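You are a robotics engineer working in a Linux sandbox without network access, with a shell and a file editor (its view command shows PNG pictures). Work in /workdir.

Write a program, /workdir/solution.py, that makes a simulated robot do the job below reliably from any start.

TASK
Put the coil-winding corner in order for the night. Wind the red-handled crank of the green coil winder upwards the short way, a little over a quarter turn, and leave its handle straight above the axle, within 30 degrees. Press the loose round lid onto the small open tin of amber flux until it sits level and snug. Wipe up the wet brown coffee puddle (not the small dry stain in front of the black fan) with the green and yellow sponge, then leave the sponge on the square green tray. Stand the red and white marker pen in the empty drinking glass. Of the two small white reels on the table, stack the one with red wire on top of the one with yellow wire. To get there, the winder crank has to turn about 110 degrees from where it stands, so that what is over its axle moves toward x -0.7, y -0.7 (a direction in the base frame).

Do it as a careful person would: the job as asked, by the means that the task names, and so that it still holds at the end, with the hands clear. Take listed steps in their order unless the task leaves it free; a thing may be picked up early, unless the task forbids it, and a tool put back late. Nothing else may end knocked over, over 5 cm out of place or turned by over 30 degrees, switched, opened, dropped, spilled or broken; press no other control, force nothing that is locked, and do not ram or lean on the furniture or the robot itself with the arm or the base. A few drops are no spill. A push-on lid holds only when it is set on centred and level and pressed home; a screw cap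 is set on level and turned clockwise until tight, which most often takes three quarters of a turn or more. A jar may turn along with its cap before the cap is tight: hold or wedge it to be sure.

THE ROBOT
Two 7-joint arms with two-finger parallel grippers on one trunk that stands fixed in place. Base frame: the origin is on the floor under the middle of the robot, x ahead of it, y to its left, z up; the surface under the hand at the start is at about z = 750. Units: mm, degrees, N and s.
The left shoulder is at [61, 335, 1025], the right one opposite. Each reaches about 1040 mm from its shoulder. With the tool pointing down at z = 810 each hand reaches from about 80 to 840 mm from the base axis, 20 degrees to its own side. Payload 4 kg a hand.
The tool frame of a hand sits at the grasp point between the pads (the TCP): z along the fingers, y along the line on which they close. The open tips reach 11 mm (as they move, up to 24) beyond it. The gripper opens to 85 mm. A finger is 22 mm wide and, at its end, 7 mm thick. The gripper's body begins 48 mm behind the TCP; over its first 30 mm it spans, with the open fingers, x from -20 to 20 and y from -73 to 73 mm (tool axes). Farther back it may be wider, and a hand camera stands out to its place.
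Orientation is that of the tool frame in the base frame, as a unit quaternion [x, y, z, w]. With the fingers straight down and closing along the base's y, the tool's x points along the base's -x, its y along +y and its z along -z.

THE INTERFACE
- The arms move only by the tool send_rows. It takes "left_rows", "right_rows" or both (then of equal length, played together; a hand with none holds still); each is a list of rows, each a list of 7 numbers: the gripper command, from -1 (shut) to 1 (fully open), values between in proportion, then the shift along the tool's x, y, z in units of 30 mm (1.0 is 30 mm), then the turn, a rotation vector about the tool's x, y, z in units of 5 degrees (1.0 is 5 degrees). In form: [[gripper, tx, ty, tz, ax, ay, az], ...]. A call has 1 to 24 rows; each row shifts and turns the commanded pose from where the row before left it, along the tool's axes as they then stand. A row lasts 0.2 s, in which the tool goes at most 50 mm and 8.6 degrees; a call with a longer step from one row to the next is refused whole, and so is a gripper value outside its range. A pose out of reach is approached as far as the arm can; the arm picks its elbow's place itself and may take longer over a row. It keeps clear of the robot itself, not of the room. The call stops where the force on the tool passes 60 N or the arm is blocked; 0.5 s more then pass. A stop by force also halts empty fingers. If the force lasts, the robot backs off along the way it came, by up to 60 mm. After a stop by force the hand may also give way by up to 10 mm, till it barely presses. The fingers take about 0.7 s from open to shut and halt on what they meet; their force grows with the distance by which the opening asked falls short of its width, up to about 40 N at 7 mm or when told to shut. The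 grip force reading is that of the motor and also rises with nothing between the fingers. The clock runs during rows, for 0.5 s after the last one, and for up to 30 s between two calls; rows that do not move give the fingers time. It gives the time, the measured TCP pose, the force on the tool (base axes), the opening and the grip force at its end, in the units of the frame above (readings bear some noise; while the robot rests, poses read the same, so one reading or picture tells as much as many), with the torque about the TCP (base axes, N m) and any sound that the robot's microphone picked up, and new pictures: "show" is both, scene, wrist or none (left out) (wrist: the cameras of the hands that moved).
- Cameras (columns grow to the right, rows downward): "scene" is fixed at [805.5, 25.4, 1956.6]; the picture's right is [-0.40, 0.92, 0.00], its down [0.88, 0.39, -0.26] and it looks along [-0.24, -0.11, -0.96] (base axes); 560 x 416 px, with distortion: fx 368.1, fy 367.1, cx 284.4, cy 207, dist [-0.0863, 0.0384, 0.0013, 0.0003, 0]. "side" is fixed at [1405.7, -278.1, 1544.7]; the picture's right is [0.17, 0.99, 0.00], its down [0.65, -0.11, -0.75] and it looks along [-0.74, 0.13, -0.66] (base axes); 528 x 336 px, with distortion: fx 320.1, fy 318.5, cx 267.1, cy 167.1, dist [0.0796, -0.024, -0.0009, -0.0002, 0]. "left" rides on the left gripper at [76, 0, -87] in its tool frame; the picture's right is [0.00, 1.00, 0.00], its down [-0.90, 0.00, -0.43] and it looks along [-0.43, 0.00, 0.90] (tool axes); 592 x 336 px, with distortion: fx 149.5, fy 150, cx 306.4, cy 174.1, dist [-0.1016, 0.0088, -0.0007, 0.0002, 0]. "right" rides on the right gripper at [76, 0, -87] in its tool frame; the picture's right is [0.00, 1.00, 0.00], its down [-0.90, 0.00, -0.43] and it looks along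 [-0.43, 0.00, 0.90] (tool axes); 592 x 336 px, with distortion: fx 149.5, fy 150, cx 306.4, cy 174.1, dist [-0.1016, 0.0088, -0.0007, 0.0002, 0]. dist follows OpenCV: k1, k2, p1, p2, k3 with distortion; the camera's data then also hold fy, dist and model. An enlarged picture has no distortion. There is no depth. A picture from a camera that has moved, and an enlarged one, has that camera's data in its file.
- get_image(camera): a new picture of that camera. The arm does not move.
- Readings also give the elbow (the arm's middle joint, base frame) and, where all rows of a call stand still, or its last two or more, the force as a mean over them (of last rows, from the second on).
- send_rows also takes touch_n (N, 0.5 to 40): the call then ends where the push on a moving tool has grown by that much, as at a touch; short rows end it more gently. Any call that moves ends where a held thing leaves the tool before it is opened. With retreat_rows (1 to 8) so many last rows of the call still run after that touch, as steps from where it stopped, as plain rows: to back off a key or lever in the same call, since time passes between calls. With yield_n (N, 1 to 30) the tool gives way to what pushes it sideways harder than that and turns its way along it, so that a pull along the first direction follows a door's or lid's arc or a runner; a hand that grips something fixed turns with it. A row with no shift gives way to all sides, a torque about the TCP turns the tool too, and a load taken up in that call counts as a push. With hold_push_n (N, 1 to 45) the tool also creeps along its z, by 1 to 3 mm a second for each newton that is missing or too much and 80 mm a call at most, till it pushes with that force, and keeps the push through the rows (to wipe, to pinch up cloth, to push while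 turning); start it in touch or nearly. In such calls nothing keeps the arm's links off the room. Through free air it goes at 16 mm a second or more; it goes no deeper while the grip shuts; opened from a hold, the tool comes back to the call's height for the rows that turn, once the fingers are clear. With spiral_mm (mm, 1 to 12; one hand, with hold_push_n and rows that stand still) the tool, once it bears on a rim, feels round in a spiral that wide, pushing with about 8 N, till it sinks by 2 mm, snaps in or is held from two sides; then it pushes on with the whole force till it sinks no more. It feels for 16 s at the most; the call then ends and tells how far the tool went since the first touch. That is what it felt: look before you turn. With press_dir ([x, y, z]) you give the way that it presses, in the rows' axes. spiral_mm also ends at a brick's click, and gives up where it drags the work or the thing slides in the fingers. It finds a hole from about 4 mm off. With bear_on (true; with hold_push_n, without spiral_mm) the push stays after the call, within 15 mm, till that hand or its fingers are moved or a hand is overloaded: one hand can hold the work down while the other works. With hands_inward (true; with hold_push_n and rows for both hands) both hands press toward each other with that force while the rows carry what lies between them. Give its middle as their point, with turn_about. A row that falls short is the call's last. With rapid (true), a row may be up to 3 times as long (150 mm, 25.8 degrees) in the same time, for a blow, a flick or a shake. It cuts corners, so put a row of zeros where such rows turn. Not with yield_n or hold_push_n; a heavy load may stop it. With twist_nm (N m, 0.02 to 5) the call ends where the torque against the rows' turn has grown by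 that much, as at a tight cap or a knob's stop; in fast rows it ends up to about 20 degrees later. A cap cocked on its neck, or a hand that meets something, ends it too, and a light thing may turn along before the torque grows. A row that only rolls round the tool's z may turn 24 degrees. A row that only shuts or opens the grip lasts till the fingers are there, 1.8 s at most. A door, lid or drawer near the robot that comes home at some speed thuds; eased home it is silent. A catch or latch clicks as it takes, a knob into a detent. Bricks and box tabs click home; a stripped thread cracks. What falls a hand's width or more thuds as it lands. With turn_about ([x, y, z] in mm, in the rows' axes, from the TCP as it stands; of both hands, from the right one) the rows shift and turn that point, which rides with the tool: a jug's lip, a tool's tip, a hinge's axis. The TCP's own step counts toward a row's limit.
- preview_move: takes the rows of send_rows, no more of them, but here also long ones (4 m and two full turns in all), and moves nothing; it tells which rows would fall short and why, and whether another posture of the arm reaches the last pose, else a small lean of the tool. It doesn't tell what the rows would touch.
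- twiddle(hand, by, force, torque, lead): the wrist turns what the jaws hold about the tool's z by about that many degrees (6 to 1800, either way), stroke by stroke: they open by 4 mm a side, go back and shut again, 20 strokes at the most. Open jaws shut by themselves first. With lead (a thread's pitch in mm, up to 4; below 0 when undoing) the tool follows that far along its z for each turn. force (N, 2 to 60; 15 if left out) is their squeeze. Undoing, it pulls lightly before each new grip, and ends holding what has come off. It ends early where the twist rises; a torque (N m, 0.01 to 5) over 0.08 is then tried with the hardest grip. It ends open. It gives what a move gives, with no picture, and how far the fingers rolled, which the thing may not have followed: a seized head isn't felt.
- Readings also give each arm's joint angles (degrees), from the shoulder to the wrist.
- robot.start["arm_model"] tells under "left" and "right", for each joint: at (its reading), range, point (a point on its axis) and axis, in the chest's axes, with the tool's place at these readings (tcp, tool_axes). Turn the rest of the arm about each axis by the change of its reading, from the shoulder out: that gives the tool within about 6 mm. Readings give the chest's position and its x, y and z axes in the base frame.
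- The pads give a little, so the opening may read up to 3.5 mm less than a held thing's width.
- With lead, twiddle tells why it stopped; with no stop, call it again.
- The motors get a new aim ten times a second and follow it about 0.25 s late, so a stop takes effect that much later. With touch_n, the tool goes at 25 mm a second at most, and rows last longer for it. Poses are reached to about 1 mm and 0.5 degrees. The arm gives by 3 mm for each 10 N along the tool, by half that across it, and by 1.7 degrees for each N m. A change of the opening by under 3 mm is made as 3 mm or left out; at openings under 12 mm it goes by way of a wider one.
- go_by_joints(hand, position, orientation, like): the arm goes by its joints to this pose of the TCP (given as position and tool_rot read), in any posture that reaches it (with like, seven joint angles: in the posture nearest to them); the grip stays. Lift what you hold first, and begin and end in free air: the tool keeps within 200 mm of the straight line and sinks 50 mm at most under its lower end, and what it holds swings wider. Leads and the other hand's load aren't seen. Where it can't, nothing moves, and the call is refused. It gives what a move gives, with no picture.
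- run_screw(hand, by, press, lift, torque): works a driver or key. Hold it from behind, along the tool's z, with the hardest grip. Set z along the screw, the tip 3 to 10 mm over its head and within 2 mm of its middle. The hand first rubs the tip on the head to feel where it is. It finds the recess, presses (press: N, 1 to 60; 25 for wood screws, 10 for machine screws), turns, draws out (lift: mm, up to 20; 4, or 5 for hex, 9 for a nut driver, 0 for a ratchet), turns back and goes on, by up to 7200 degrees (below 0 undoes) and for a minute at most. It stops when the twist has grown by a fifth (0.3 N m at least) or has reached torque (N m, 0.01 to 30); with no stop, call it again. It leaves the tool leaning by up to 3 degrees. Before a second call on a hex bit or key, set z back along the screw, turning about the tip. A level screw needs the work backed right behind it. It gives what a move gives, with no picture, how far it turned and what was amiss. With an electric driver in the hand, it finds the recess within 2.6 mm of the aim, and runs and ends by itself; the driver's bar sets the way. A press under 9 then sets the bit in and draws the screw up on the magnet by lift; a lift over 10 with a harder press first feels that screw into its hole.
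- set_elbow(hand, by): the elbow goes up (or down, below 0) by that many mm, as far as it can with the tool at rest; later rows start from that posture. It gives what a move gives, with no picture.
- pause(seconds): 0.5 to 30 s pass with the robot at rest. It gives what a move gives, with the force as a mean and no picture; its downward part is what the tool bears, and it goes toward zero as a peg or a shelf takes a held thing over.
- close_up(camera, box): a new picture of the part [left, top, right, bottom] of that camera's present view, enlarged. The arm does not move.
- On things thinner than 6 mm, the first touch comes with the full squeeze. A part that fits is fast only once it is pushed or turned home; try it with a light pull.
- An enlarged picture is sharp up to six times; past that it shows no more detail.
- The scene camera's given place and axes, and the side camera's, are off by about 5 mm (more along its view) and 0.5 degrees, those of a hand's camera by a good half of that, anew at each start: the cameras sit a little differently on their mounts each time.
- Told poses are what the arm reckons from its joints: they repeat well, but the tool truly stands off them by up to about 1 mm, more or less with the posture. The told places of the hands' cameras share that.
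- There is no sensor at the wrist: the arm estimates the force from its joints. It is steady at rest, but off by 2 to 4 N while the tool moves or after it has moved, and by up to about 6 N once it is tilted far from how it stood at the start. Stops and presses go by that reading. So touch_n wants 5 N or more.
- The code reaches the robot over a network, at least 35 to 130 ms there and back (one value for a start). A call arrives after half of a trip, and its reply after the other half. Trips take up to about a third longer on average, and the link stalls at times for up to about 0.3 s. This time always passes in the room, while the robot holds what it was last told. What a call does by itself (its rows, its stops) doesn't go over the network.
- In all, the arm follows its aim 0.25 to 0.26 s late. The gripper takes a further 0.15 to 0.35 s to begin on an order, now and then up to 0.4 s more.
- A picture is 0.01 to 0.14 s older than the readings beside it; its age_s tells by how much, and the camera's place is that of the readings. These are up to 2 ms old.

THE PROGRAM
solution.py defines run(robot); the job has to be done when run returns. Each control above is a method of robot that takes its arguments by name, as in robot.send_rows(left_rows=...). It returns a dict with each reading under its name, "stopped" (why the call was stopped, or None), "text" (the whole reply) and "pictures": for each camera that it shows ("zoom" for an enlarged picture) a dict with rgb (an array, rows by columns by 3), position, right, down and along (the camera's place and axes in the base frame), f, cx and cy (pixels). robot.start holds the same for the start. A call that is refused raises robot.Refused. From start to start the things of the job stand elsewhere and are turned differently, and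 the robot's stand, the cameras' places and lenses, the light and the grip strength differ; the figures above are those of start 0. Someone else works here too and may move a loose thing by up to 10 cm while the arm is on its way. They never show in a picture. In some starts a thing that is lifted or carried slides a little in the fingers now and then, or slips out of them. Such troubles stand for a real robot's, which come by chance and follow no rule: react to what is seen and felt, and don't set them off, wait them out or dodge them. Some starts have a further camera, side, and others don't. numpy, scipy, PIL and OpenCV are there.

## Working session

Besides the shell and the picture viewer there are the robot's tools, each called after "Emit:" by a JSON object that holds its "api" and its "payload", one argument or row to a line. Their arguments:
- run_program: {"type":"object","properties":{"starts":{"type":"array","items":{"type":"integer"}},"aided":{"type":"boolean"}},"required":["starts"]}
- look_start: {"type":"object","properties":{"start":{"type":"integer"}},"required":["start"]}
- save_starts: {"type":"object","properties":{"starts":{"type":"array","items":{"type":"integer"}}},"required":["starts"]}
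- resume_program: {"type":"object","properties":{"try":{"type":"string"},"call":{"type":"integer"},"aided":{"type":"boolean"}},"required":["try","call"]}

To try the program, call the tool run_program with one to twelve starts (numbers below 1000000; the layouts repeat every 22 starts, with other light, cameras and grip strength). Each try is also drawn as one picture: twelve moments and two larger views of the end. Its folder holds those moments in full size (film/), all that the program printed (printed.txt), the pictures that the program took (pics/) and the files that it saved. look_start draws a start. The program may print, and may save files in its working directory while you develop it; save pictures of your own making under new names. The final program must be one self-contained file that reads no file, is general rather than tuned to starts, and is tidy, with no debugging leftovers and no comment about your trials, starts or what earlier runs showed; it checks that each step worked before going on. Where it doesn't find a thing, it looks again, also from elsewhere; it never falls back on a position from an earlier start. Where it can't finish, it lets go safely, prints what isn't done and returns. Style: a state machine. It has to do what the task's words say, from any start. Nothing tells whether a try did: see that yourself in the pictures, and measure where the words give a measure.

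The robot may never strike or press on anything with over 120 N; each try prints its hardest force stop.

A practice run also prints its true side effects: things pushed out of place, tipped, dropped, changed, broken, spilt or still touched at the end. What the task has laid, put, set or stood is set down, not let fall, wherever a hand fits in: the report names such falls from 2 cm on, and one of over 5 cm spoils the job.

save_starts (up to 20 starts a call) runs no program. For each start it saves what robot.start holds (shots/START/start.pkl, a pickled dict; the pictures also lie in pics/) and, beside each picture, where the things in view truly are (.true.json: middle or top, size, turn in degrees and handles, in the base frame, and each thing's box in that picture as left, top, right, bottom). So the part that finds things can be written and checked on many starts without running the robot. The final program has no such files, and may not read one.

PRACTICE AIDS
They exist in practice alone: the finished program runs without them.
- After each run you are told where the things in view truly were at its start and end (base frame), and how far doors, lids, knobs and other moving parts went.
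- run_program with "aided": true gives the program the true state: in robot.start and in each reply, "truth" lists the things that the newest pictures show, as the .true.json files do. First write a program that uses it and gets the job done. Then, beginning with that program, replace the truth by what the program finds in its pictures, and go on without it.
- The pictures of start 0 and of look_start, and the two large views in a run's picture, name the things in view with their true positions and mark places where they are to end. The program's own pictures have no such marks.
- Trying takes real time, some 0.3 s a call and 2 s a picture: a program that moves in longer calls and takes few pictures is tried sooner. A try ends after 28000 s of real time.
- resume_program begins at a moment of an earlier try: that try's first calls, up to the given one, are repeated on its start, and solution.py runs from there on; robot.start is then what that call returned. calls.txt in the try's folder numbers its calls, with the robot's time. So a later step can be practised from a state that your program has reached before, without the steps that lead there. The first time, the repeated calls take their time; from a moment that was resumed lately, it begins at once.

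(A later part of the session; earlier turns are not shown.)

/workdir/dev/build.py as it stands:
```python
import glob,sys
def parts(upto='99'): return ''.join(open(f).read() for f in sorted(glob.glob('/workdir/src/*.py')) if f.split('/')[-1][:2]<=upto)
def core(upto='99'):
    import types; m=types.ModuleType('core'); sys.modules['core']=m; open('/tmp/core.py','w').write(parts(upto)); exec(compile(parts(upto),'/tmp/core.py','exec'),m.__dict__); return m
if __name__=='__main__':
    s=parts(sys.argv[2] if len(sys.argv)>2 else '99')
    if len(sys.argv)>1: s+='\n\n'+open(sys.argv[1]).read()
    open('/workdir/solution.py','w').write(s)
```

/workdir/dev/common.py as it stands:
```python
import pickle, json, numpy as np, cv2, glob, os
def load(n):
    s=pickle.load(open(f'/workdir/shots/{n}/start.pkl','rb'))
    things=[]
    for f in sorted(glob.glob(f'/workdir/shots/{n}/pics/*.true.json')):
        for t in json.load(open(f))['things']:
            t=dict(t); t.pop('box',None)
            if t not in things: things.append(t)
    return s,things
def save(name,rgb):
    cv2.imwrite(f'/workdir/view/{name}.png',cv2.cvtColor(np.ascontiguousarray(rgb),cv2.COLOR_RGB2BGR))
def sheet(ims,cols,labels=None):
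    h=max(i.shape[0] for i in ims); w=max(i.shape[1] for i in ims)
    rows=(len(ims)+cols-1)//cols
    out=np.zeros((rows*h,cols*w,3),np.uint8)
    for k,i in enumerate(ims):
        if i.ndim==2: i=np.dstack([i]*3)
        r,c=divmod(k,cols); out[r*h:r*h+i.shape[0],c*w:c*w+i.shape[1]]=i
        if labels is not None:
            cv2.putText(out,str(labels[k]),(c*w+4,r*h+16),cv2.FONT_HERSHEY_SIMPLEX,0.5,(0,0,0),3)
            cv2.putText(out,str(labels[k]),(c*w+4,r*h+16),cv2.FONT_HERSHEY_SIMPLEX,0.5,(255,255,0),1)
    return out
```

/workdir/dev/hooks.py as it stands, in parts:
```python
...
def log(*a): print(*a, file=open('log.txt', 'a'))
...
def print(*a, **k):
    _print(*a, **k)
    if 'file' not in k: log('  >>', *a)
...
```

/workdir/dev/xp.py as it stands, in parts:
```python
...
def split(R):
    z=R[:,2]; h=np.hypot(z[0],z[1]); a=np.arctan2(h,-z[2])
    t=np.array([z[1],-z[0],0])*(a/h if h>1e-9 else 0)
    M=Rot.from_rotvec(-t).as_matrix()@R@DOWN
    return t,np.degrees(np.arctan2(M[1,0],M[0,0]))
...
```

View /workdir/view/z.png

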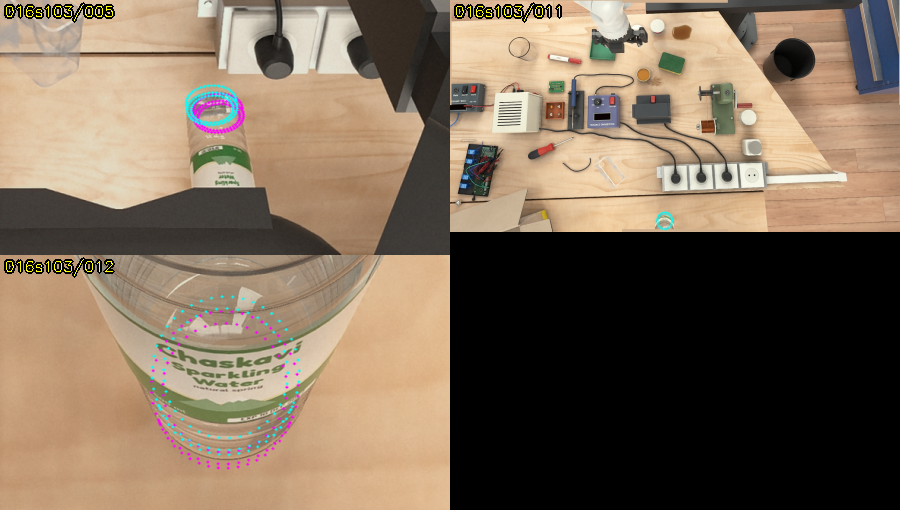

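```bash
cd /workdir; cat > dev/st1.py <<'EOF'
import re,glob,sys,collections,numpy as np
S=collections.defaultdict(list)
for f in sorted(sum([glob.glob(f'/workdir/runs/{r}*/log.txt') for r in sys.argv[1:]],[])):
    placed=set()
    for l in open(f):
        m=re.match(r'\s+lowered (.*?) -?\d',l)
        if m: placed.add(m.group(1))
        if re.match(r'\s+\d+ held',l): held=True
        m=re.match(r'\s+(\d+) (look|far) (.*) ([lr]) w(\S+) o(\S+) c(\S+) s(\S+) (e\[[^]]*\])?',l)
        if not m: continue
        k,kind,name,cam,w,o,c,s,e=m.groups(); w,o,c,s=map(float,(w,o,c,s))
        if s<=.25: continue
        true=bool(e) and np.linalg.norm(eval(e[1:])[:2])<(12 if kind=='look' else 15)
        if name in placed: continue
        S[(name,kind,true)].append((w,o,c,s,f.split('/')[3]+'/'+k))
for key in sorted(S):
    v=sorted(S[key]); w=[x[0] for x in v]
    if key[2]: print(key,len(v),'median',np.median(w),'low',[(x[0],x[1],x[3],x[4][2:]) for x in v[:3]])
    else: print(key,len(v),'HIGH',[(x[0],x[1],x[3],x[4][2:]) for x in v[-3:]])
EOF
python3 dev/st1.py 015 016 | cut -c1-210
python3 - <<'EOF'
import json,glob,numpy as np,collections
D=collections.defaultdict(list)
for n in range(22):
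    for f in glob.glob(f'/workdir/shots/{n}/pics/*.true.json'):
        J=json.load(open(f)); J=J if isinstance(J,list) else J.get('things',J)
        for t in J:
            p=t.get('centre') or t.get('middle') or t.get('top')
            if p and t['name'] in ('flux tin lid','marker pen','wire reel','sponge','flux tin','pin tray','rinsing glass','coil winder','winder crank'):
                d=min(np.linalg.norm(np.array([p[0],p[1],750])-[61,s*335,1025]) for s in (1,-1)); D[t['name']].append((round(d),n,round(p[0]),round(p[1])))
for k,v in D.items(): print(k,sorted(set(v))[-3:])
EOF
```

```text
('glass', 'far', np.True_) 24 median 0.76 low [(0.67, 0.67, 1.0, '6_start83/6'), (0.68, 0.68, 1.0, '6_start100/7'), (0.7, 0.7, 1.0, '6_start81/5')]
('glass', 'look', np.True_) 42 median 0.855 low [(0.61, 0.61, 1.0, '5_start81/33'), (0.62, 0.62, 0.98, '6_start96/30'), (0.62, 0.62, 1.0, '5_start79/31')]
('lid', 'far', False) 15 HIGH [(0.86, 0.85, 1.0, '6_start96/4'), (0.87, 0.87, 1.0, '5_start75/4'), (0.88, 0.88, 0.44, '5_start76/4')]
('lid', 'far', np.True_) 3 median 0.71 low [(0.7, 0.66, 1.0, '6_start81/3'), (0.71, 0.68, 1.0, '5_start81/3'), (0.85, 0.87, 1.0, '6_start93/5')]
('lid', 'look', False) 9 HIGH [(0.56, 0.4, 1.0, '6_start103/16'), (0.56, 0.4, 1.0, '6_start103/24'), (0.59, 0.42, 1.0, '6_start103/12')]
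('lid', 'look', np.True_) 46 median 0.92 low [(0.78, 0.69, 1.0, '5_start79/10'), (0.8, 0.7, 1.0, '6_start100/20'), (0.81, 0.73, 1.0, '5_start79/11')]
('pen', 'far', np.True_) 24 median 0.83 low [(0.73, 0.66, 1.0, '5_start71/6'), (0.73, 0.66, 1.0, '6_start71/6'), (0.76, 0.67, 1.0, '6_start96/5')]
('pen', 'look', np.True_) 50 median 0.86 low [(0.81, 0.73, 1.0, '6_start51/27'), (0.82, 0.76, 1.0, '6_start81/39'), (0.82, 0.77, 1.0, '6_start86/29')]
('red reel', 'far', np.True_) 16 median 0.765 low [(0.5, 0.51, 0.54, '6_start96/7'), (0.69, 0.59, 1.0, '5_start82/8'), (0.73, 0.63, 0.53, '6_start84/8')]
('red reel', 'look', np.False_) 2 HIGH [(0.04, 0.03, 0.99, '6_start85/38'), (0.06, 0.07, 1.0, '6_start86/38')]
('red reel', 'look', np.True_) 76 median 0.83 low [(0.74, 0.81, 1.0, '5_start69/36'), (0.76, 0.82, 0.93, '6_start96/35'), (0.77, 0.73, 1.0, '6_start51/34')]
('sponge', 'far', np.False_) 1 HIGH [(0.88, 0.82, 0.51, '6_start81/2')]
('sponge', 'far', np.True_) 11 median 0.74 low [(0.63, 0.52, 0.27, '6_start86/3'), (0.69, 0.54, 0.48, '5_start77/3'), (0.71, 0.57, 1.0, '6_start103/3')]
('sponge', 'look', np.True_) 48 median 0.765 low [(0.64, 0.7, 1.0, '6_start81/27'), (0.64, 0.7, 1.0, '6_start103/31'), (0.66, 0.49, 1.0, '5_start75/18')]
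('tin', 'far', np.True_) 12 median 0.885 low [(0.72, 0.59, 1.0, '6_start100/4'), (0.77, 0.66, 1.0, '5_start82/4'), (0.87, 0.81, 1.0, '6_start83/3')]
('tin', 'look', np.True_) 52 median 0.98 low [(0.82, 0.96, 1.0, '6_start93/19'), (0.87, 0.97, 1.0, '5_start79/13'), (0.89, 0.89, 0.4, '5_start72/16')]
('tray', 'far', np.True_) 23 median 0.82 low [(0.72, 0.59, 1.0, '6_start71/2'), (0.73, 0.6, 1.0, '6_start83/2'), (0.74, 0.61, 1.0, '5_start71/2')]
('tray', 'look', np.True_) 49 median 0.89 low [(0.81, 0.74, 0.97, '6_start93/29'), (0.82, 0.81, 0.56, '6_start81/36'), (0.83, 0.76, 1.0, '6_start71/31')]
('winder', 'far', np.True_) 22 median 0.58 low [(0.52, 0.42, 0.93, '6_start93/1'), (0.52, 0.43, 1.0, '6_start103/1'), (0.53, 0.39, 1.0, '5_start79/1')]
('winder', 'look', np.True_) 51 median 0.59 low [(0.48, 0.38, 1.0, '6_start51/7'), (0.52, 0.38, 1.0, '5_start69/8'), (0.52, 0.38, 1.0, '6_start84/10')]
('yellow reel', 'far', np.False_) 1 HIGH [(0.15, 0.23, 0.57, '6_start93/9')]
('yellow reel', 'far', np.True_) 14 median 0.795 low [(0.19, 0.2, 1.0, '5_start81/7'), (0.2, 0.21, 1.0, '6_start81/7'), (0.6, 0.59, 0.57, '5_start82/9')]
('yellow reel', 'look', np.False_) 10 HIGH [(0.47, 0.29, 1.0, '6_start100/13'), (0.58, 0.41, 1.0, '6_start100/17'), (0.59, 0.44, 1.0, '6_start100/16')]
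('yellow reel', 'look', np.True_) 70 median 0.81 low [(0.58, 0.86, 0.73, '5_start72/43'), (0.59, 0.89, 0.7, '5_start76/46'), (0.6, 0.86, 0.73, '6_start86/46')]
winder crank [(628, 5, 606, -187), (656, 13, 656, 313), (813, 16, 806, 163)]
flux tin [(703, 14, 633, -32), (708, 9, 677, -120), (738, 10, 727, -176)]
sponge [(685, 9, 605, -23), (694, 7, 631, 50), (728, 16, 656, -19)]
pin tray [(746, 2, 730, -153), (749, 7, 738, -169), (753, 8, 754, -230)]
marker pen [(878, 2, 885, -460), (885, 0, 890, -480), (908, 3, 900, -547)]
rinsing glass [(910, 6, 926, -397), (917, 7, 936, -352), (918, 9, 936, -382)]
wire reel [(707, 14, 663, 87), (833, 16, 847, 337), (851, 16, 828, 90)]
flux tin lid [(615, 2, 573, -134), (615, 7, 573, -134), (615, 14, 573, -134)]
```

```bash
cd /workdir; grep -vE "far |calib" runs/016_start100/log.txt | cut -c1-150 | awk 'NR<22 || /reel|REEL|>>|survey/' | head -70; echo; grep -vE "far |calib" runs/016_start93/log.txt | cut -c1-150 | head -16; cd dev; python3 yv.py 400 016_start100/9,10,13,16,17
```

```text
align 8 [1.8, 1.3, -3.1] 0.68
  search yellow reel scene None None  9
  wet scene 1082 
[7] survey missing ['yellow reel'] doubts [] wet 1082 redness [0.0, 0.0]
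  search yellow reel left w0.45 o0.36 c0.64 s0.89 [839.0, 477.0, 750.0] e[222.5, 166.1, -0.0] 10
  11 look yellow reel l w0.24 o0.15 c0.42 s1.00 e[237.2, 163.5, -0.0] BAD
  search yellow reel left w0.54 o0.38 c0.86 s1.00 [761.0, 461.0, 750.0] e[144.4, 149.7, 0.0] 12
  13 look yellow reel l w0.47 o0.29 c0.84 s1.00 e[144.4, 148.4, 0.0] 
  14 look yellow reel l w0.42 o0.31 c0.63 s0.89 e[161.9, 156.3, 0.0] BAD
  search yellow reel left w0.60 o0.44 c0.92 s1.00 [793.0, 468.0, 750.0] e[176.2, 156.6, 0.0] 15
  16 look yellow reel l w0.59 o0.44 c0.91 s1.00 e[174.2, 160.4, 0.0] 
  17 look yellow reel l w0.58 o0.41 c0.91 s1.00 e[173.6, 160.2, 0.0] 
[60] TURN_CRANK
  18 look winder l w0.60 o0.46 c0.87 s0.79 e[-1.0, 1.0] crank 110/110 
  19 look winder l w0.68 o0.58 c0.88 s0.80 e[-2.8, 0.7] crank 4/2 
[86] TAKE_LID
  20 look lid r w0.80 o0.70 c0.98 s1.00 e[-0.4, 0.2, 0.5] 
  21 look lid r w0.90 o0.85 c1.00 s1.00 e[-0.0, 0.4, 0.5] 
  grip lid right p-0 r0 cost0.3 gap28
  22 held lid w0.95 o0.92 c0.99 s1.00  by [0.0, -0.0, 0.0] 0deg e[0.5, -0.1, -0.5]
  23 look tin r w0.99 o0.99 c1.00 s1.00 e[-0.4, 0.5, 0.0] 
[250] TAKE_REEL
  45 look yellow reel l w0.27 o0.25 c0.29 s1.00 e[174.2, 165.9, 0.0] BAD
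  search yellow reel left None None  46
  >> TAKE_REEL: the yellow reel is not where it was
  search yellow reel scene None None  47
[261] survey missing ['yellow reel'] doubts ['pen'] wet 0 redness [0.0, 0.0]
  search yellow reel left w0.48 o0.38 c0.68 s1.00 [809.0, 494.0, 750.0] e[192.0, 183.0, 0.0] 49
  50 look yellow reel l w0.42 o0.33 c0.61 s0.92 e[180.7, 160.6, 0.0] 
[282] TAKE_REEL
  51 look yellow reel l w0.29 o0.26 c0.35 s1.00 e[175.2, 154.2, 0.0] BAD
  search yellow reel left None None  52
  >> TAKE_REEL: the yellow reel is not where it was
  search yellow reel scene None None  53
[294] survey missing ['yellow reel'] doubts [] wet 0 redness [0.0, 0.0]
  search yellow reel left w0.68 o0.81 c0.41 s0.44 [616.0, 313.0, 750.0] e[-0.3, 2.0, 0.0] 54
  55 look yellow reel l w0.79 o0.78 c0.81 s1.00 e[-0.4, 1.5, 0.0] 
[311] TAKE_REEL
  56 look yellow reel l w0.79 o0.79 c0.81 s1.00 e[-0.5, 1.6, 0.0] 
  57 look red reel l w0.81 o0.79 c0.84 s1.00 e[-1.4, 0.9, 0.0] 
  58 look red reel r w0.80 o0.82 c0.76 s0.85 e[0.5, 1.2, 0.0] 
  59 look red reel r w0.77 o0.81 c0.68 s0.72 e[0.2, 0.5, 0.0] 
  grip red reel right p-70 r0 cost14.4 gap3
  60 held red reel w0.87 o0.94 c0.72 s0.93  by [-0.6, 0.1, 0.7] 0deg e[-0.4, -0.5, -0.1]
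  61 look yellow reel r w0.82 o0.81 c0.84 s0.77 e[-0.2, 0.3, 0.0] 
  62 held red reel w0.85 o0.92 c0.72 s0.93  by [-0.0, -0.1, 0.1] 0deg e[-0.6, 0.6, 0.5]
  63 look yellow reel r w0.94 o0.94 c0.94 s0.61 e[0.4, 0.2, 0.0] 
  lowered red reel -0.4  snap
  >> STACK_REEL: the right hand fell short
[374] survey missing [] doubts [] wet 0 redness [0.84, -0.46]
[374] survey missing [] doubts [] wet 0 redness [0.84, -0.46]

align 7 [1.0, 1.9, -0.1] 0.71
  search tin scene w0.79 o0.68 c1.00 s0.55 [436.0, -500.0, 750.0] e[-1.3, -0.4, 0.0] 10
  search yellow reel scene w0.43 o0.37 c0.54 s1.00 [797.0, -57.0, 750.0] e[294.6, 167.2, 0.0] 11
[7] survey missing [] doubts ['tin', 'yellow reel'] wet 0 redness [0.0, 0.0]
  12 look yellow reel r w0.44 o0.32 c0.70 s0.95 e[289.4, 143.8, 0.0] 
  13 look tin r w0.96 o0.98 c0.93 s1.00 e[0.6, -0.1, 0.0] 
[55] TURN_CRANK
  14 look winder r w0.53 o0.33 c0.94 s0.96 e[0.1, -1.7] crank 110/110 
  15 look winder r w0.57 o0.43 c0.83 s1.00 e[-0.7, -0.6] crank -3/-4 
[86] TAKE_LID
  16 look lid r w0.84 o0.78 c0.97 s1.00 e[-0.1, -0.2, 0.5] 
  17 look lid r w0.89 o0.85 c0.98 s1.00 e[0.4, -0.4, 0.5] 
  grip lid right p8 r-0 cost0.5 gap41
  18 held lid w0.88 o0.83 c0.96 s0.97  by [-0.1, 0.2, -0.7] -1deg e[-0.6, 0.1, -0.3]
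  19 look tin r w0.82 o0.96 c0.55 s1.00 e[0.7, -0.5, 0.0] 
  20 held lid w0.94 o0.92 c0.98 s0.97  by [0.2, 0.1, -0.2] 0deg e[-0.7, 0.6, -0.6] tilt1
```

View /workdir/view/z.png

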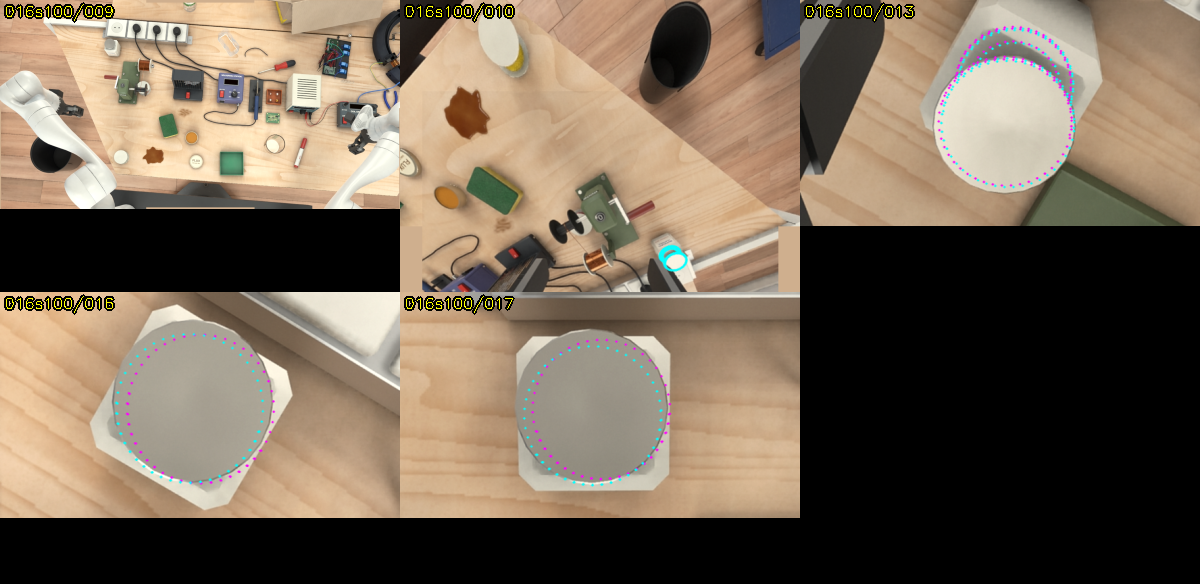

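```bash
cd /workdir
cat > dev/st2.py <<'EOF'
import re,glob,sys,collections,numpy as np
S=collections.defaultdict(list)
for f in sorted(sum([glob.glob(f'/workdir/runs/{r}*/log.txt') for r in sys.argv[1:]],[])):
    placed=set()
    for l in open(f):
        m=re.match(r'\s+lowered (.*?) -?\d',l)
        if m: placed.add(m.group(1))
        m=re.match(r'\s+(\d+) (look|held) (.*?)( [lr])? w(\S+) o(\S+) c(\S+) s(\S+)',l)
        if not m: continue
        k,kind,name,cam,w,o,c,s=m.groups(); w,o,c,s=map(float,(w,o,c,s))
        if s<=.25: continue
        if kind=='held' or name in placed: S[(name,kind)].append((o,w,s,f.split('/')[3]+'/'+k))
for key in sorted(S):
    v=sorted(S[key]); print(key,len(v),'median o',np.median([x[0] for x in v]),'low',[(x[0],x[1],x[2],x[3][2:]) for x in v[:4]])
EOF
python3 dev/st2.py 014 015 016 | cut -c1-230; cat src/45_pictures.py | sed -n 1,400p | grep -n "" | sed -n 150,266p | cut -d: -f2-; cat dev/t8.py
```

```text
('lid', 'held') 58 median o 0.94 low [(0.45, 0.63, 0.95, '4_start51/55'), (0.48, 0.65, 0.96, '4_start51/45'), (0.5, 0.67, 0.95, '4_start51/48'), (0.83, 0.88, 0.97, '6_start93/18')]
('lid', 'look') 40 median o 0.775 low [(0.34, 0.54, 1.0, '4_start51/53'), (0.36, 0.54, 1.0, '4_start51/52'), (0.37, 0.57, 1.0, '4_start51/54'), (0.42, 0.61, 1.0, '4_start51/44')]
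('pen', 'held') 57 median o 0.79 low [(0.62, 0.71, 0.82, '6_start100/42'), (0.63, 0.7, 0.72, '5_start69/32'), (0.63, 0.74, 0.82, '4_start51/82'), (0.65, 0.73, 0.8, '5_start82/33')]
('pen', 'look') 30 median o 0.865 low [(0.66, 0.77, 1.0, '6_start51/32'), (0.68, 0.78, 1.0, '6_start84/35'), (0.7, 0.8, 1.0, '5_start80/35'), (0.75, 0.82, 1.0, '5_start77/39')]
('red reel', 'held') 58 median o 0.875 low [(0.67, 0.75, 0.92, '4_start51/92'), (0.7, 0.77, 0.91, '4_start51/90'), (0.77, 0.85, 0.91, '6_start87/41'), (0.8, 0.59, 0.91, '5_start72/40')]
('red reel', 'look') 27 median o 0.95 low [(0.67, 0.74, 0.88, '4_start51/94'), (0.74, 0.78, 0.99, '6_start51/41'), (0.77, 0.79, 0.86, '4_start12/52'), (0.8, 0.79, 0.96, '6_start83/44')]
('sponge', 'held') 96 median o 0.85 low [(0.72, 0.69, 1.0, '6_start71/28'), (0.73, 0.68, 1.0, '5_start71/16'), (0.73, 0.68, 1.0, '5_start71/19'), (0.74, 0.7, 1.0, '6_start93/30')]
('sponge', 'look') 28 median o 0.78 low [(0.76, 0.84, 0.62, '6_start71/34'), (0.76, 0.84, 0.63, '6_start100/37'), (0.77, 0.85, 0.77, '4_start51/77'), (0.77, 0.85, 0.77, '5_start81/29')]
        eye = (eye - solid.centre) @ solid.R
        if half > 3 and np.hypot(*eye[:2]) > radius:
            for side in level(heading(eye) + np.degrees(np.arccos(radius / np.hypot(*eye[:2]))) * np.array([-1, 1])):
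                lines.append((radius * side + spread(half, 4.0)[:, None] * UP, UP))
    else:
        for along, signs in product(np.eye(3), product((-1, 1), repeat=3)):
            if along @ (signs * solid.half) > 0:
                lines.append((solid.half * signs * (1 - along) + spread(along @ solid.half, 4.0)[:, None] * along, along))
    points, directions = (np.vstack(column) for column in zip(*(np.broadcast_arrays(*line) for line in lines)))
    return solid.centre + points @ solid.R.T, directions @ solid.R.T


def face_points(solid, eye):
    """Points on those faces of a solid that are well turned toward an eye."""
    faces = []
    for axis, sign in product([2] if solid.round else range(3), (-1, 1)):
        grid = [[sign * half] if k == axis else spread(half, 7.0) for k, half in enumerate(solid.half)]
        points = np.array(list(product(*grid)))
        inside = np.hypot(*points[:, :2].T) < (solid.half[0] - 1.5 if solid.round else np.inf)
        faces.append((points[inside], sign * np.eye(3)[axis]))
    if solid.round and solid.half[2] > 2:
        out = level(spread(180, min(400 / solid.half[0], 24)))
        faces += [(solid.half[0] * out + z * UP, out) for z in spread(solid.half[2], 7.0)]
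    points, normals = (np.vstack(column) for column in zip(*(np.broadcast_arrays(*face) for face in faces)))
    rays = (eye - solid.centre) @ solid.R - points
    return solid.centre + points[(rays * normals).sum(1) > 0.4 * np.linalg.norm(rays, axis=1)] @ solid.R.T


class Sketch:
    """What an eye sees of a shape in about this pose: points on its edges and on its faces, in the shape's frame.

    `in_sight` tells which points of the room nothing else hides.
    """

    def __init__(self, parts, pose, eye, in_sight=None):
        eye = (eye - pose.p) @ pose.R
        bodies = [part.solid for part in parts if part.solid.half.min() > 0.4]
        counts = []

        def seen(points):
            facing = ~hidden_by(bodies, eye, points, -0.3)
            free = facing & in_sight(placed(pose, points)) if in_sight else facing
            counts.append((free.sum(), facing.sum()))
            return free

        points, directions = (np.vstack(column) for column in zip(*(edge_points(part.solid, eye) for part in parts if part.outlined)))
        keep = seen(points)
        self.edges, self.directions = points[keep], directions[keep]
        self.share = counts[0][0] / max(counts[0][1], 1)
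        self.faces = []
        for solid, colour, _ in parts:
            points = face_points(solid, eye) if colour else []
            if len(points) and (keep := seen(points)).any():
                self.faces.append((colour, points[keep]))

    def thinned(self, count):
        """Keeps about so many of the points on the edges, and as many of those on the faces."""
        step = len(self.edges) // count + 1
        self.edges, self.directions = self.edges[::step], self.directions[::step]
        step = sum(len(points) for _, points in self.faces) // count + 1
        self.faces = [(colour, points[::step]) for colour, points in self.faces]
        return self

    def scores(self, view, poses, blur):
        """For each of n poses, the share of the edges that the view shows, and that of the faces in their colours."""
        pixel_size = view.pixel_size(poses.p.mean(0))
        points = placed(poses, self.edges)
        way = view.pixels(placed(poses, self.edges + self.directions)) - view.pixels(points)
        x, y = way[..., 0], way[..., 1]
        found = view.read(view.edges_within(max(round(float(blur / pixel_size), 1), 0.9)), points)
        outline = (found[..., 0] * (y * y - x * x) - found[..., 1] * 2 * x * y) / (x * x + y * y + 1e-6)
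        colours = [view.read(view.colour(name, pixel_size), placed(poses, spots)) for name, spots in self.faces]
        return outline.mean(1), np.hstack(colours).mean(1) if colours else outline.mean(1)


def outline_points(parts):
    return np.vstack([solid_points(part.solid) for part in parts])


def fit(view, parts, start, spans, in_sight=None, pivot=None):
    """Moves a shape from a start to where it best matches the view.

    `spans` tell how far it may be off along and about the axes of `pivot`, by default those of the room.
    """
    pivot = pivot or Pose(start.p, np.eye(3))
    spans, carried = np.array(spans, float), chained(inverted(pivot), start)
    corners = outline_points(parts)
    play = max(spans[:3].max(), np.radians(spans[3:].max()) * np.linalg.norm(corners, axis=1).max())
    view = view.around((placed(start, corners)[:, None] + (1.5 * play + 8) * AXES))

    def poses(moves):
        return chained(pivot, chained(Pose(moves[..., :3], Rotation.from_rotvec(moves[..., 3:], degrees=True).as_matrix()), carried))

    random, count = np.random.default_rng(0), 70 * np.count_nonzero(spans)
    move, scatter = np.zeros(6), np.diag((0.6 * spans) ** 2)
    for stage, blur in enumerate(np.geomspace(max(0.25 * play, 0.5), 0.45, 9)):
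        if stage % 4 == 0:
            sketch = Sketch(parts, poses(move), view.camera.p, lambda points: view.shows(points) & (in_sight(points) if in_sight else True))
            if len(sketch.edges) < 8:
                return NO_MATCH
        moves = random.multivariate_normal(move, scatter, count, method="eigh")
        outline, colour = sketch.scores(view, poses(moves), blur)
        worth = outline + 0.5 * colour - 0.02 * ((moves / (spans + 1e-6)) ** 2).sum(1)
        best = moves[worth.argsort()[-count // 10:]]
        move, scatter = best.mean(0), 1.7 * np.cov(best.T) + 0.05 * scatter
    (outline,), (colour,) = sketch.scores(view, poses(move[None]), 0.7)
    return Match(poses(move), outline, colour, sketch.share)


def best_fit(view, parts, starts, spans, in_sight, pivot=None):
    """The best of the fits from those starts that match best as they stand."""
    def promise(start):
        sketch = Sketch(parts, start, view.camera.p, lambda points: view.shows(points) & in_sight(points))
        return sum(sketch.scores(view, stacked([start]), 4.0))[0] if len(sketch.edges) >= 8 else 0.0

    matches = [fit(view, parts, start, spans, in_sight, pivot) for start in sorted(starts, key=promise)[-6:]]
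    return max(matches, key=lambda match: match.worth * (match.share > 0.25))
from pv import *
import sys
names=sys.argv[1].split(',') if len(sys.argv)>1 else list(C.LOOKS)[:-1]; res={k:[] for k in names}; t0=time.time()
for j,(run,v,L,crank) in enumerate(scene_sets()):
    if len(sys.argv)>2 and j%2!=int(sys.argv[2]): continue
    b=C.Bench([]); b.poses=L; b.crank=crank
    for name in names:
        solids=b.room(name,'glass').solids; ins=lambda P:~C.hidden_by(solids,v.camera.p,P)
        d=np.linalg.norm(GRID-L[name].p,axis=-1); far=REACH&(d>(130 if name=='winder' else 60))
        if 'reel' in name: far&=np.linalg.norm(GRID-L['yellow reel'].p,axis=-1)>60
        t=C.search(v,name,GRID,REACH&(d<60),ins); f=C.search(v,name,GRID,far,lambda P:np.ones(len(P),bool))
        w=L['winder']; loc=lambda m:(((m.pose.p-w.p)@w.R)[:2].round().astype(int).tolist() if m.pose else None)
        what=min(L,key=lambda k:C.apart(L[k].p,f.pose.p)) if f.pose else None
        res[name].append((t.worth,f.worth,run[4:],C.apart(t.pose.p,L[name].p) if t.pose else 99,t.outline,t.colour,t.share,f.outline,f.colour,what if what and C.apart(L[what].p,f.pose.p)<50 else loc(f)))
for k,r in res.items():
    print(k,len(r),'max err %.0f'%max(x[3] for x in r),'median true %.2f'%np.median([x[0] for x in r]))
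    print('   T',['%s %.2f(o%.2f c%.2f s%.2f)'%(x[2],x[0],*x[4:7]) for x in sorted(r)[:3]])
    print('   F',['%s %.2f(o%.2f c%.2f) %s'%(x[2],x[1],*x[7:]) for x in sorted(r,key=lambda x:-x[1])[:3]])
print(time.time()-t0)
```

```bash
cd /workdir; cat dev/yv.py; python3 - <<'EOF'
import json,glob,numpy as np,collections
D={}
for n in range(40):
    for f in glob.glob(f'/workdir/shots/{n}/pics/*.true.json'):
        J=json.load(open(f)); J=J if isinstance(J,list) else J.get('things',J)
        for t in J:
            p=t.get('centre') or t.get('middle') or t.get('top'); s=t.get('size')
            if p and s and len(s)==3: D.setdefault(t['name'],[]).append(round(p[2]+s[2]/2-750))
print({k:(max(v),len(v)) for k,v in D.items()})
EOF
```

```text
"""helpers for y*.pkl dumps of hooks.py"""
from common import *
import build, time, sys, types
from scipy.spatial.transform import Rotation as Rot
C=build.core('55')
NM={'lid':'flux tin lid','pen':'marker pen','red reel':'wire reel','yellow reel':'wire reel','sponge':'sponge','tin':'flux tin','tray':'pin tray','glass':'rinsing glass'}
def ys(pattern='*',tags=None,ks=None):
    for d in sorted(glob.glob('/workdir/runs/'+pattern)):
        for f in sorted(glob.glob(d+'/y[0-9][0-9][0-9]_*.pkl')):
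            b=os.path.basename(f); tag=b[5:-4]
            if (tags and tag not in tags) or (ks and int(b[1:4]) not in ks): continue
            y=types.SimpleNamespace(**pickle.load(open(f,'rb'))); y.tag=tag; y.id=os.path.basename(d).replace('_start','s')+'/'+b[1:4]
            y.view=C.View(y.tones.astype(np.float32),C.Pose(*y.camera),y.focal,y.centre); yield y
def rgb(v):
    t=v.tones+[.16,-.2,5.2]; g=t[...,2]-(t[...,0]+t[...,1])/3
    return (np.exp(np.dstack([g+t[...,0],g,g+t[...,1]]))-8).clip(0,255).astype(np.uint8)
def eyes(y):
    """an Eyes that answers every request with the dumped view"""
    E=C.Eyes.__new__(C.Eyes); b=C.Bench.__new__(C.Bench); b.poses=C.Whereabouts({k:C.Pose(*v) for k,v in y.poses.items()}); b.crank=y.crank; b.arm_bases=[]; b.clutter=None; b.last_seen={}
    E.bench=b; E.aligned=True; E.redness=dict.fromkeys(C.REELS,0.); E.ruled_out=[]; E.doubtful=[]; E.wanted=list(C.LOOKS); E.cameras={}; E.spots=C.table_grid(8.); E.hands=[]
    class H: pass
    for side,h in y.hands.items():
        hand=H(); hand.side=side; hand.solids=lambda:[]; hand.pose=C.Pose(*h['pose']); hand.width=h['width']; hand.load=h['load'] and C.Load(h['load'][0],C.Pose(*h['load'][1]))
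        hand.linkage=types.SimpleNamespace(shoulder=np.array([61,335 if side=='left' else -335,1025.]))
        cam=C.Camera.__new__(C.Camera); cam.hand=hand; cam.name=side; cam.mount=C.Pose(*h['mount']); cam.view=lambda *a:y.view; E.cameras[hand]=cam; E.hands.append(hand)
        if side==y.cam: E.hand,E.cam=hand,cam
    if y.cam=='scene':
        cam=C.Camera.__new__(C.Camera); cam.hand=None; cam.name='scene'; cam.mount=y.view.camera; cam.view=lambda *a:y.view; E.cam=E.overhead=cam
    return E
def true_centre(y,name,near):
    ts=[t for t in y.truth if t['name']==NM[name]]
    return np.array(min(ts,key=lambda t:np.linalg.norm(t['centre']-near))['centre']) if ts else None
def draw(im,v,parts,pose,ins=None,col=(0,255,255)):
    sk=C.Sketch(parts,pose,v.camera.p,ins)
    for u in v.pixels(C.placed(pose,sk.edges)):
        if np.abs(u).max()<5000: cv2.circle(im,(int(round(u[0]*16)),int(round(u[1]*16))),20,col,-1,cv2.LINE_AA,4)
    return im
def overlay(y):
    im=rgb(y.view); E=eyes(y); n=getattr(y,'name',None)
    if y.tag=='wet':
        for u in y.view.pixels(y.wet): cv2.circle(im,(int(u[0]),int(u[1])),1,(0,255,255),-1)
    elif y.tag.endswith('held'): draw(im,y.view,C.LOOKS[n],C.chained(E.hand.pose,E.hand.load.pose),E.sight(E.cam,n))
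    elif y.tag=='search':
        if n in y.poses: draw(im,y.view,C.LOOKS[n],E.bench.poses[n])
    else:
        draw(im,y.view,C.LOOKS[n],C.Pose(*y.start),E.sight(E.cam,n),(255,0,255))
        if y.match: draw(im,y.view,C.LOOKS[n],C.Pose(*y.match),E.sight(E.cam,n))
    return im
if __name__=='__main__':
    Y=[y for a in sys.argv[2:] for y in ys(a.split('/')[0]+'*' if '_' not in a else a.split('/')[0],ks=[int(k) for k in a.split('/')[1].split(',')])]
    W=int(sys.argv[1]); ims=[overlay(y) for y in Y]
    save('z',sheet([cv2.resize(i,None,fx=W/i.shape[1],fy=W/i.shape[1],interpolation=cv2.INTER_AREA) for i in ims],min(len(ims),max(1,1200//W)),[y.id for y in Y]))
{'flux tin': (22, 160), 'pin tray': (20, 160), 'marker pen': (18, 160), 'rinsing glass': (92, 160), 'wire reel': (36, 320), 'flux tin lid': (8, 148), 'fume fan': (158, 76), 'alcohol dispenser': (86, 48), 'soldering iron': (50, 12), 'soldering station': (74, 16), 'fume fan plug': (66, 4)}
```

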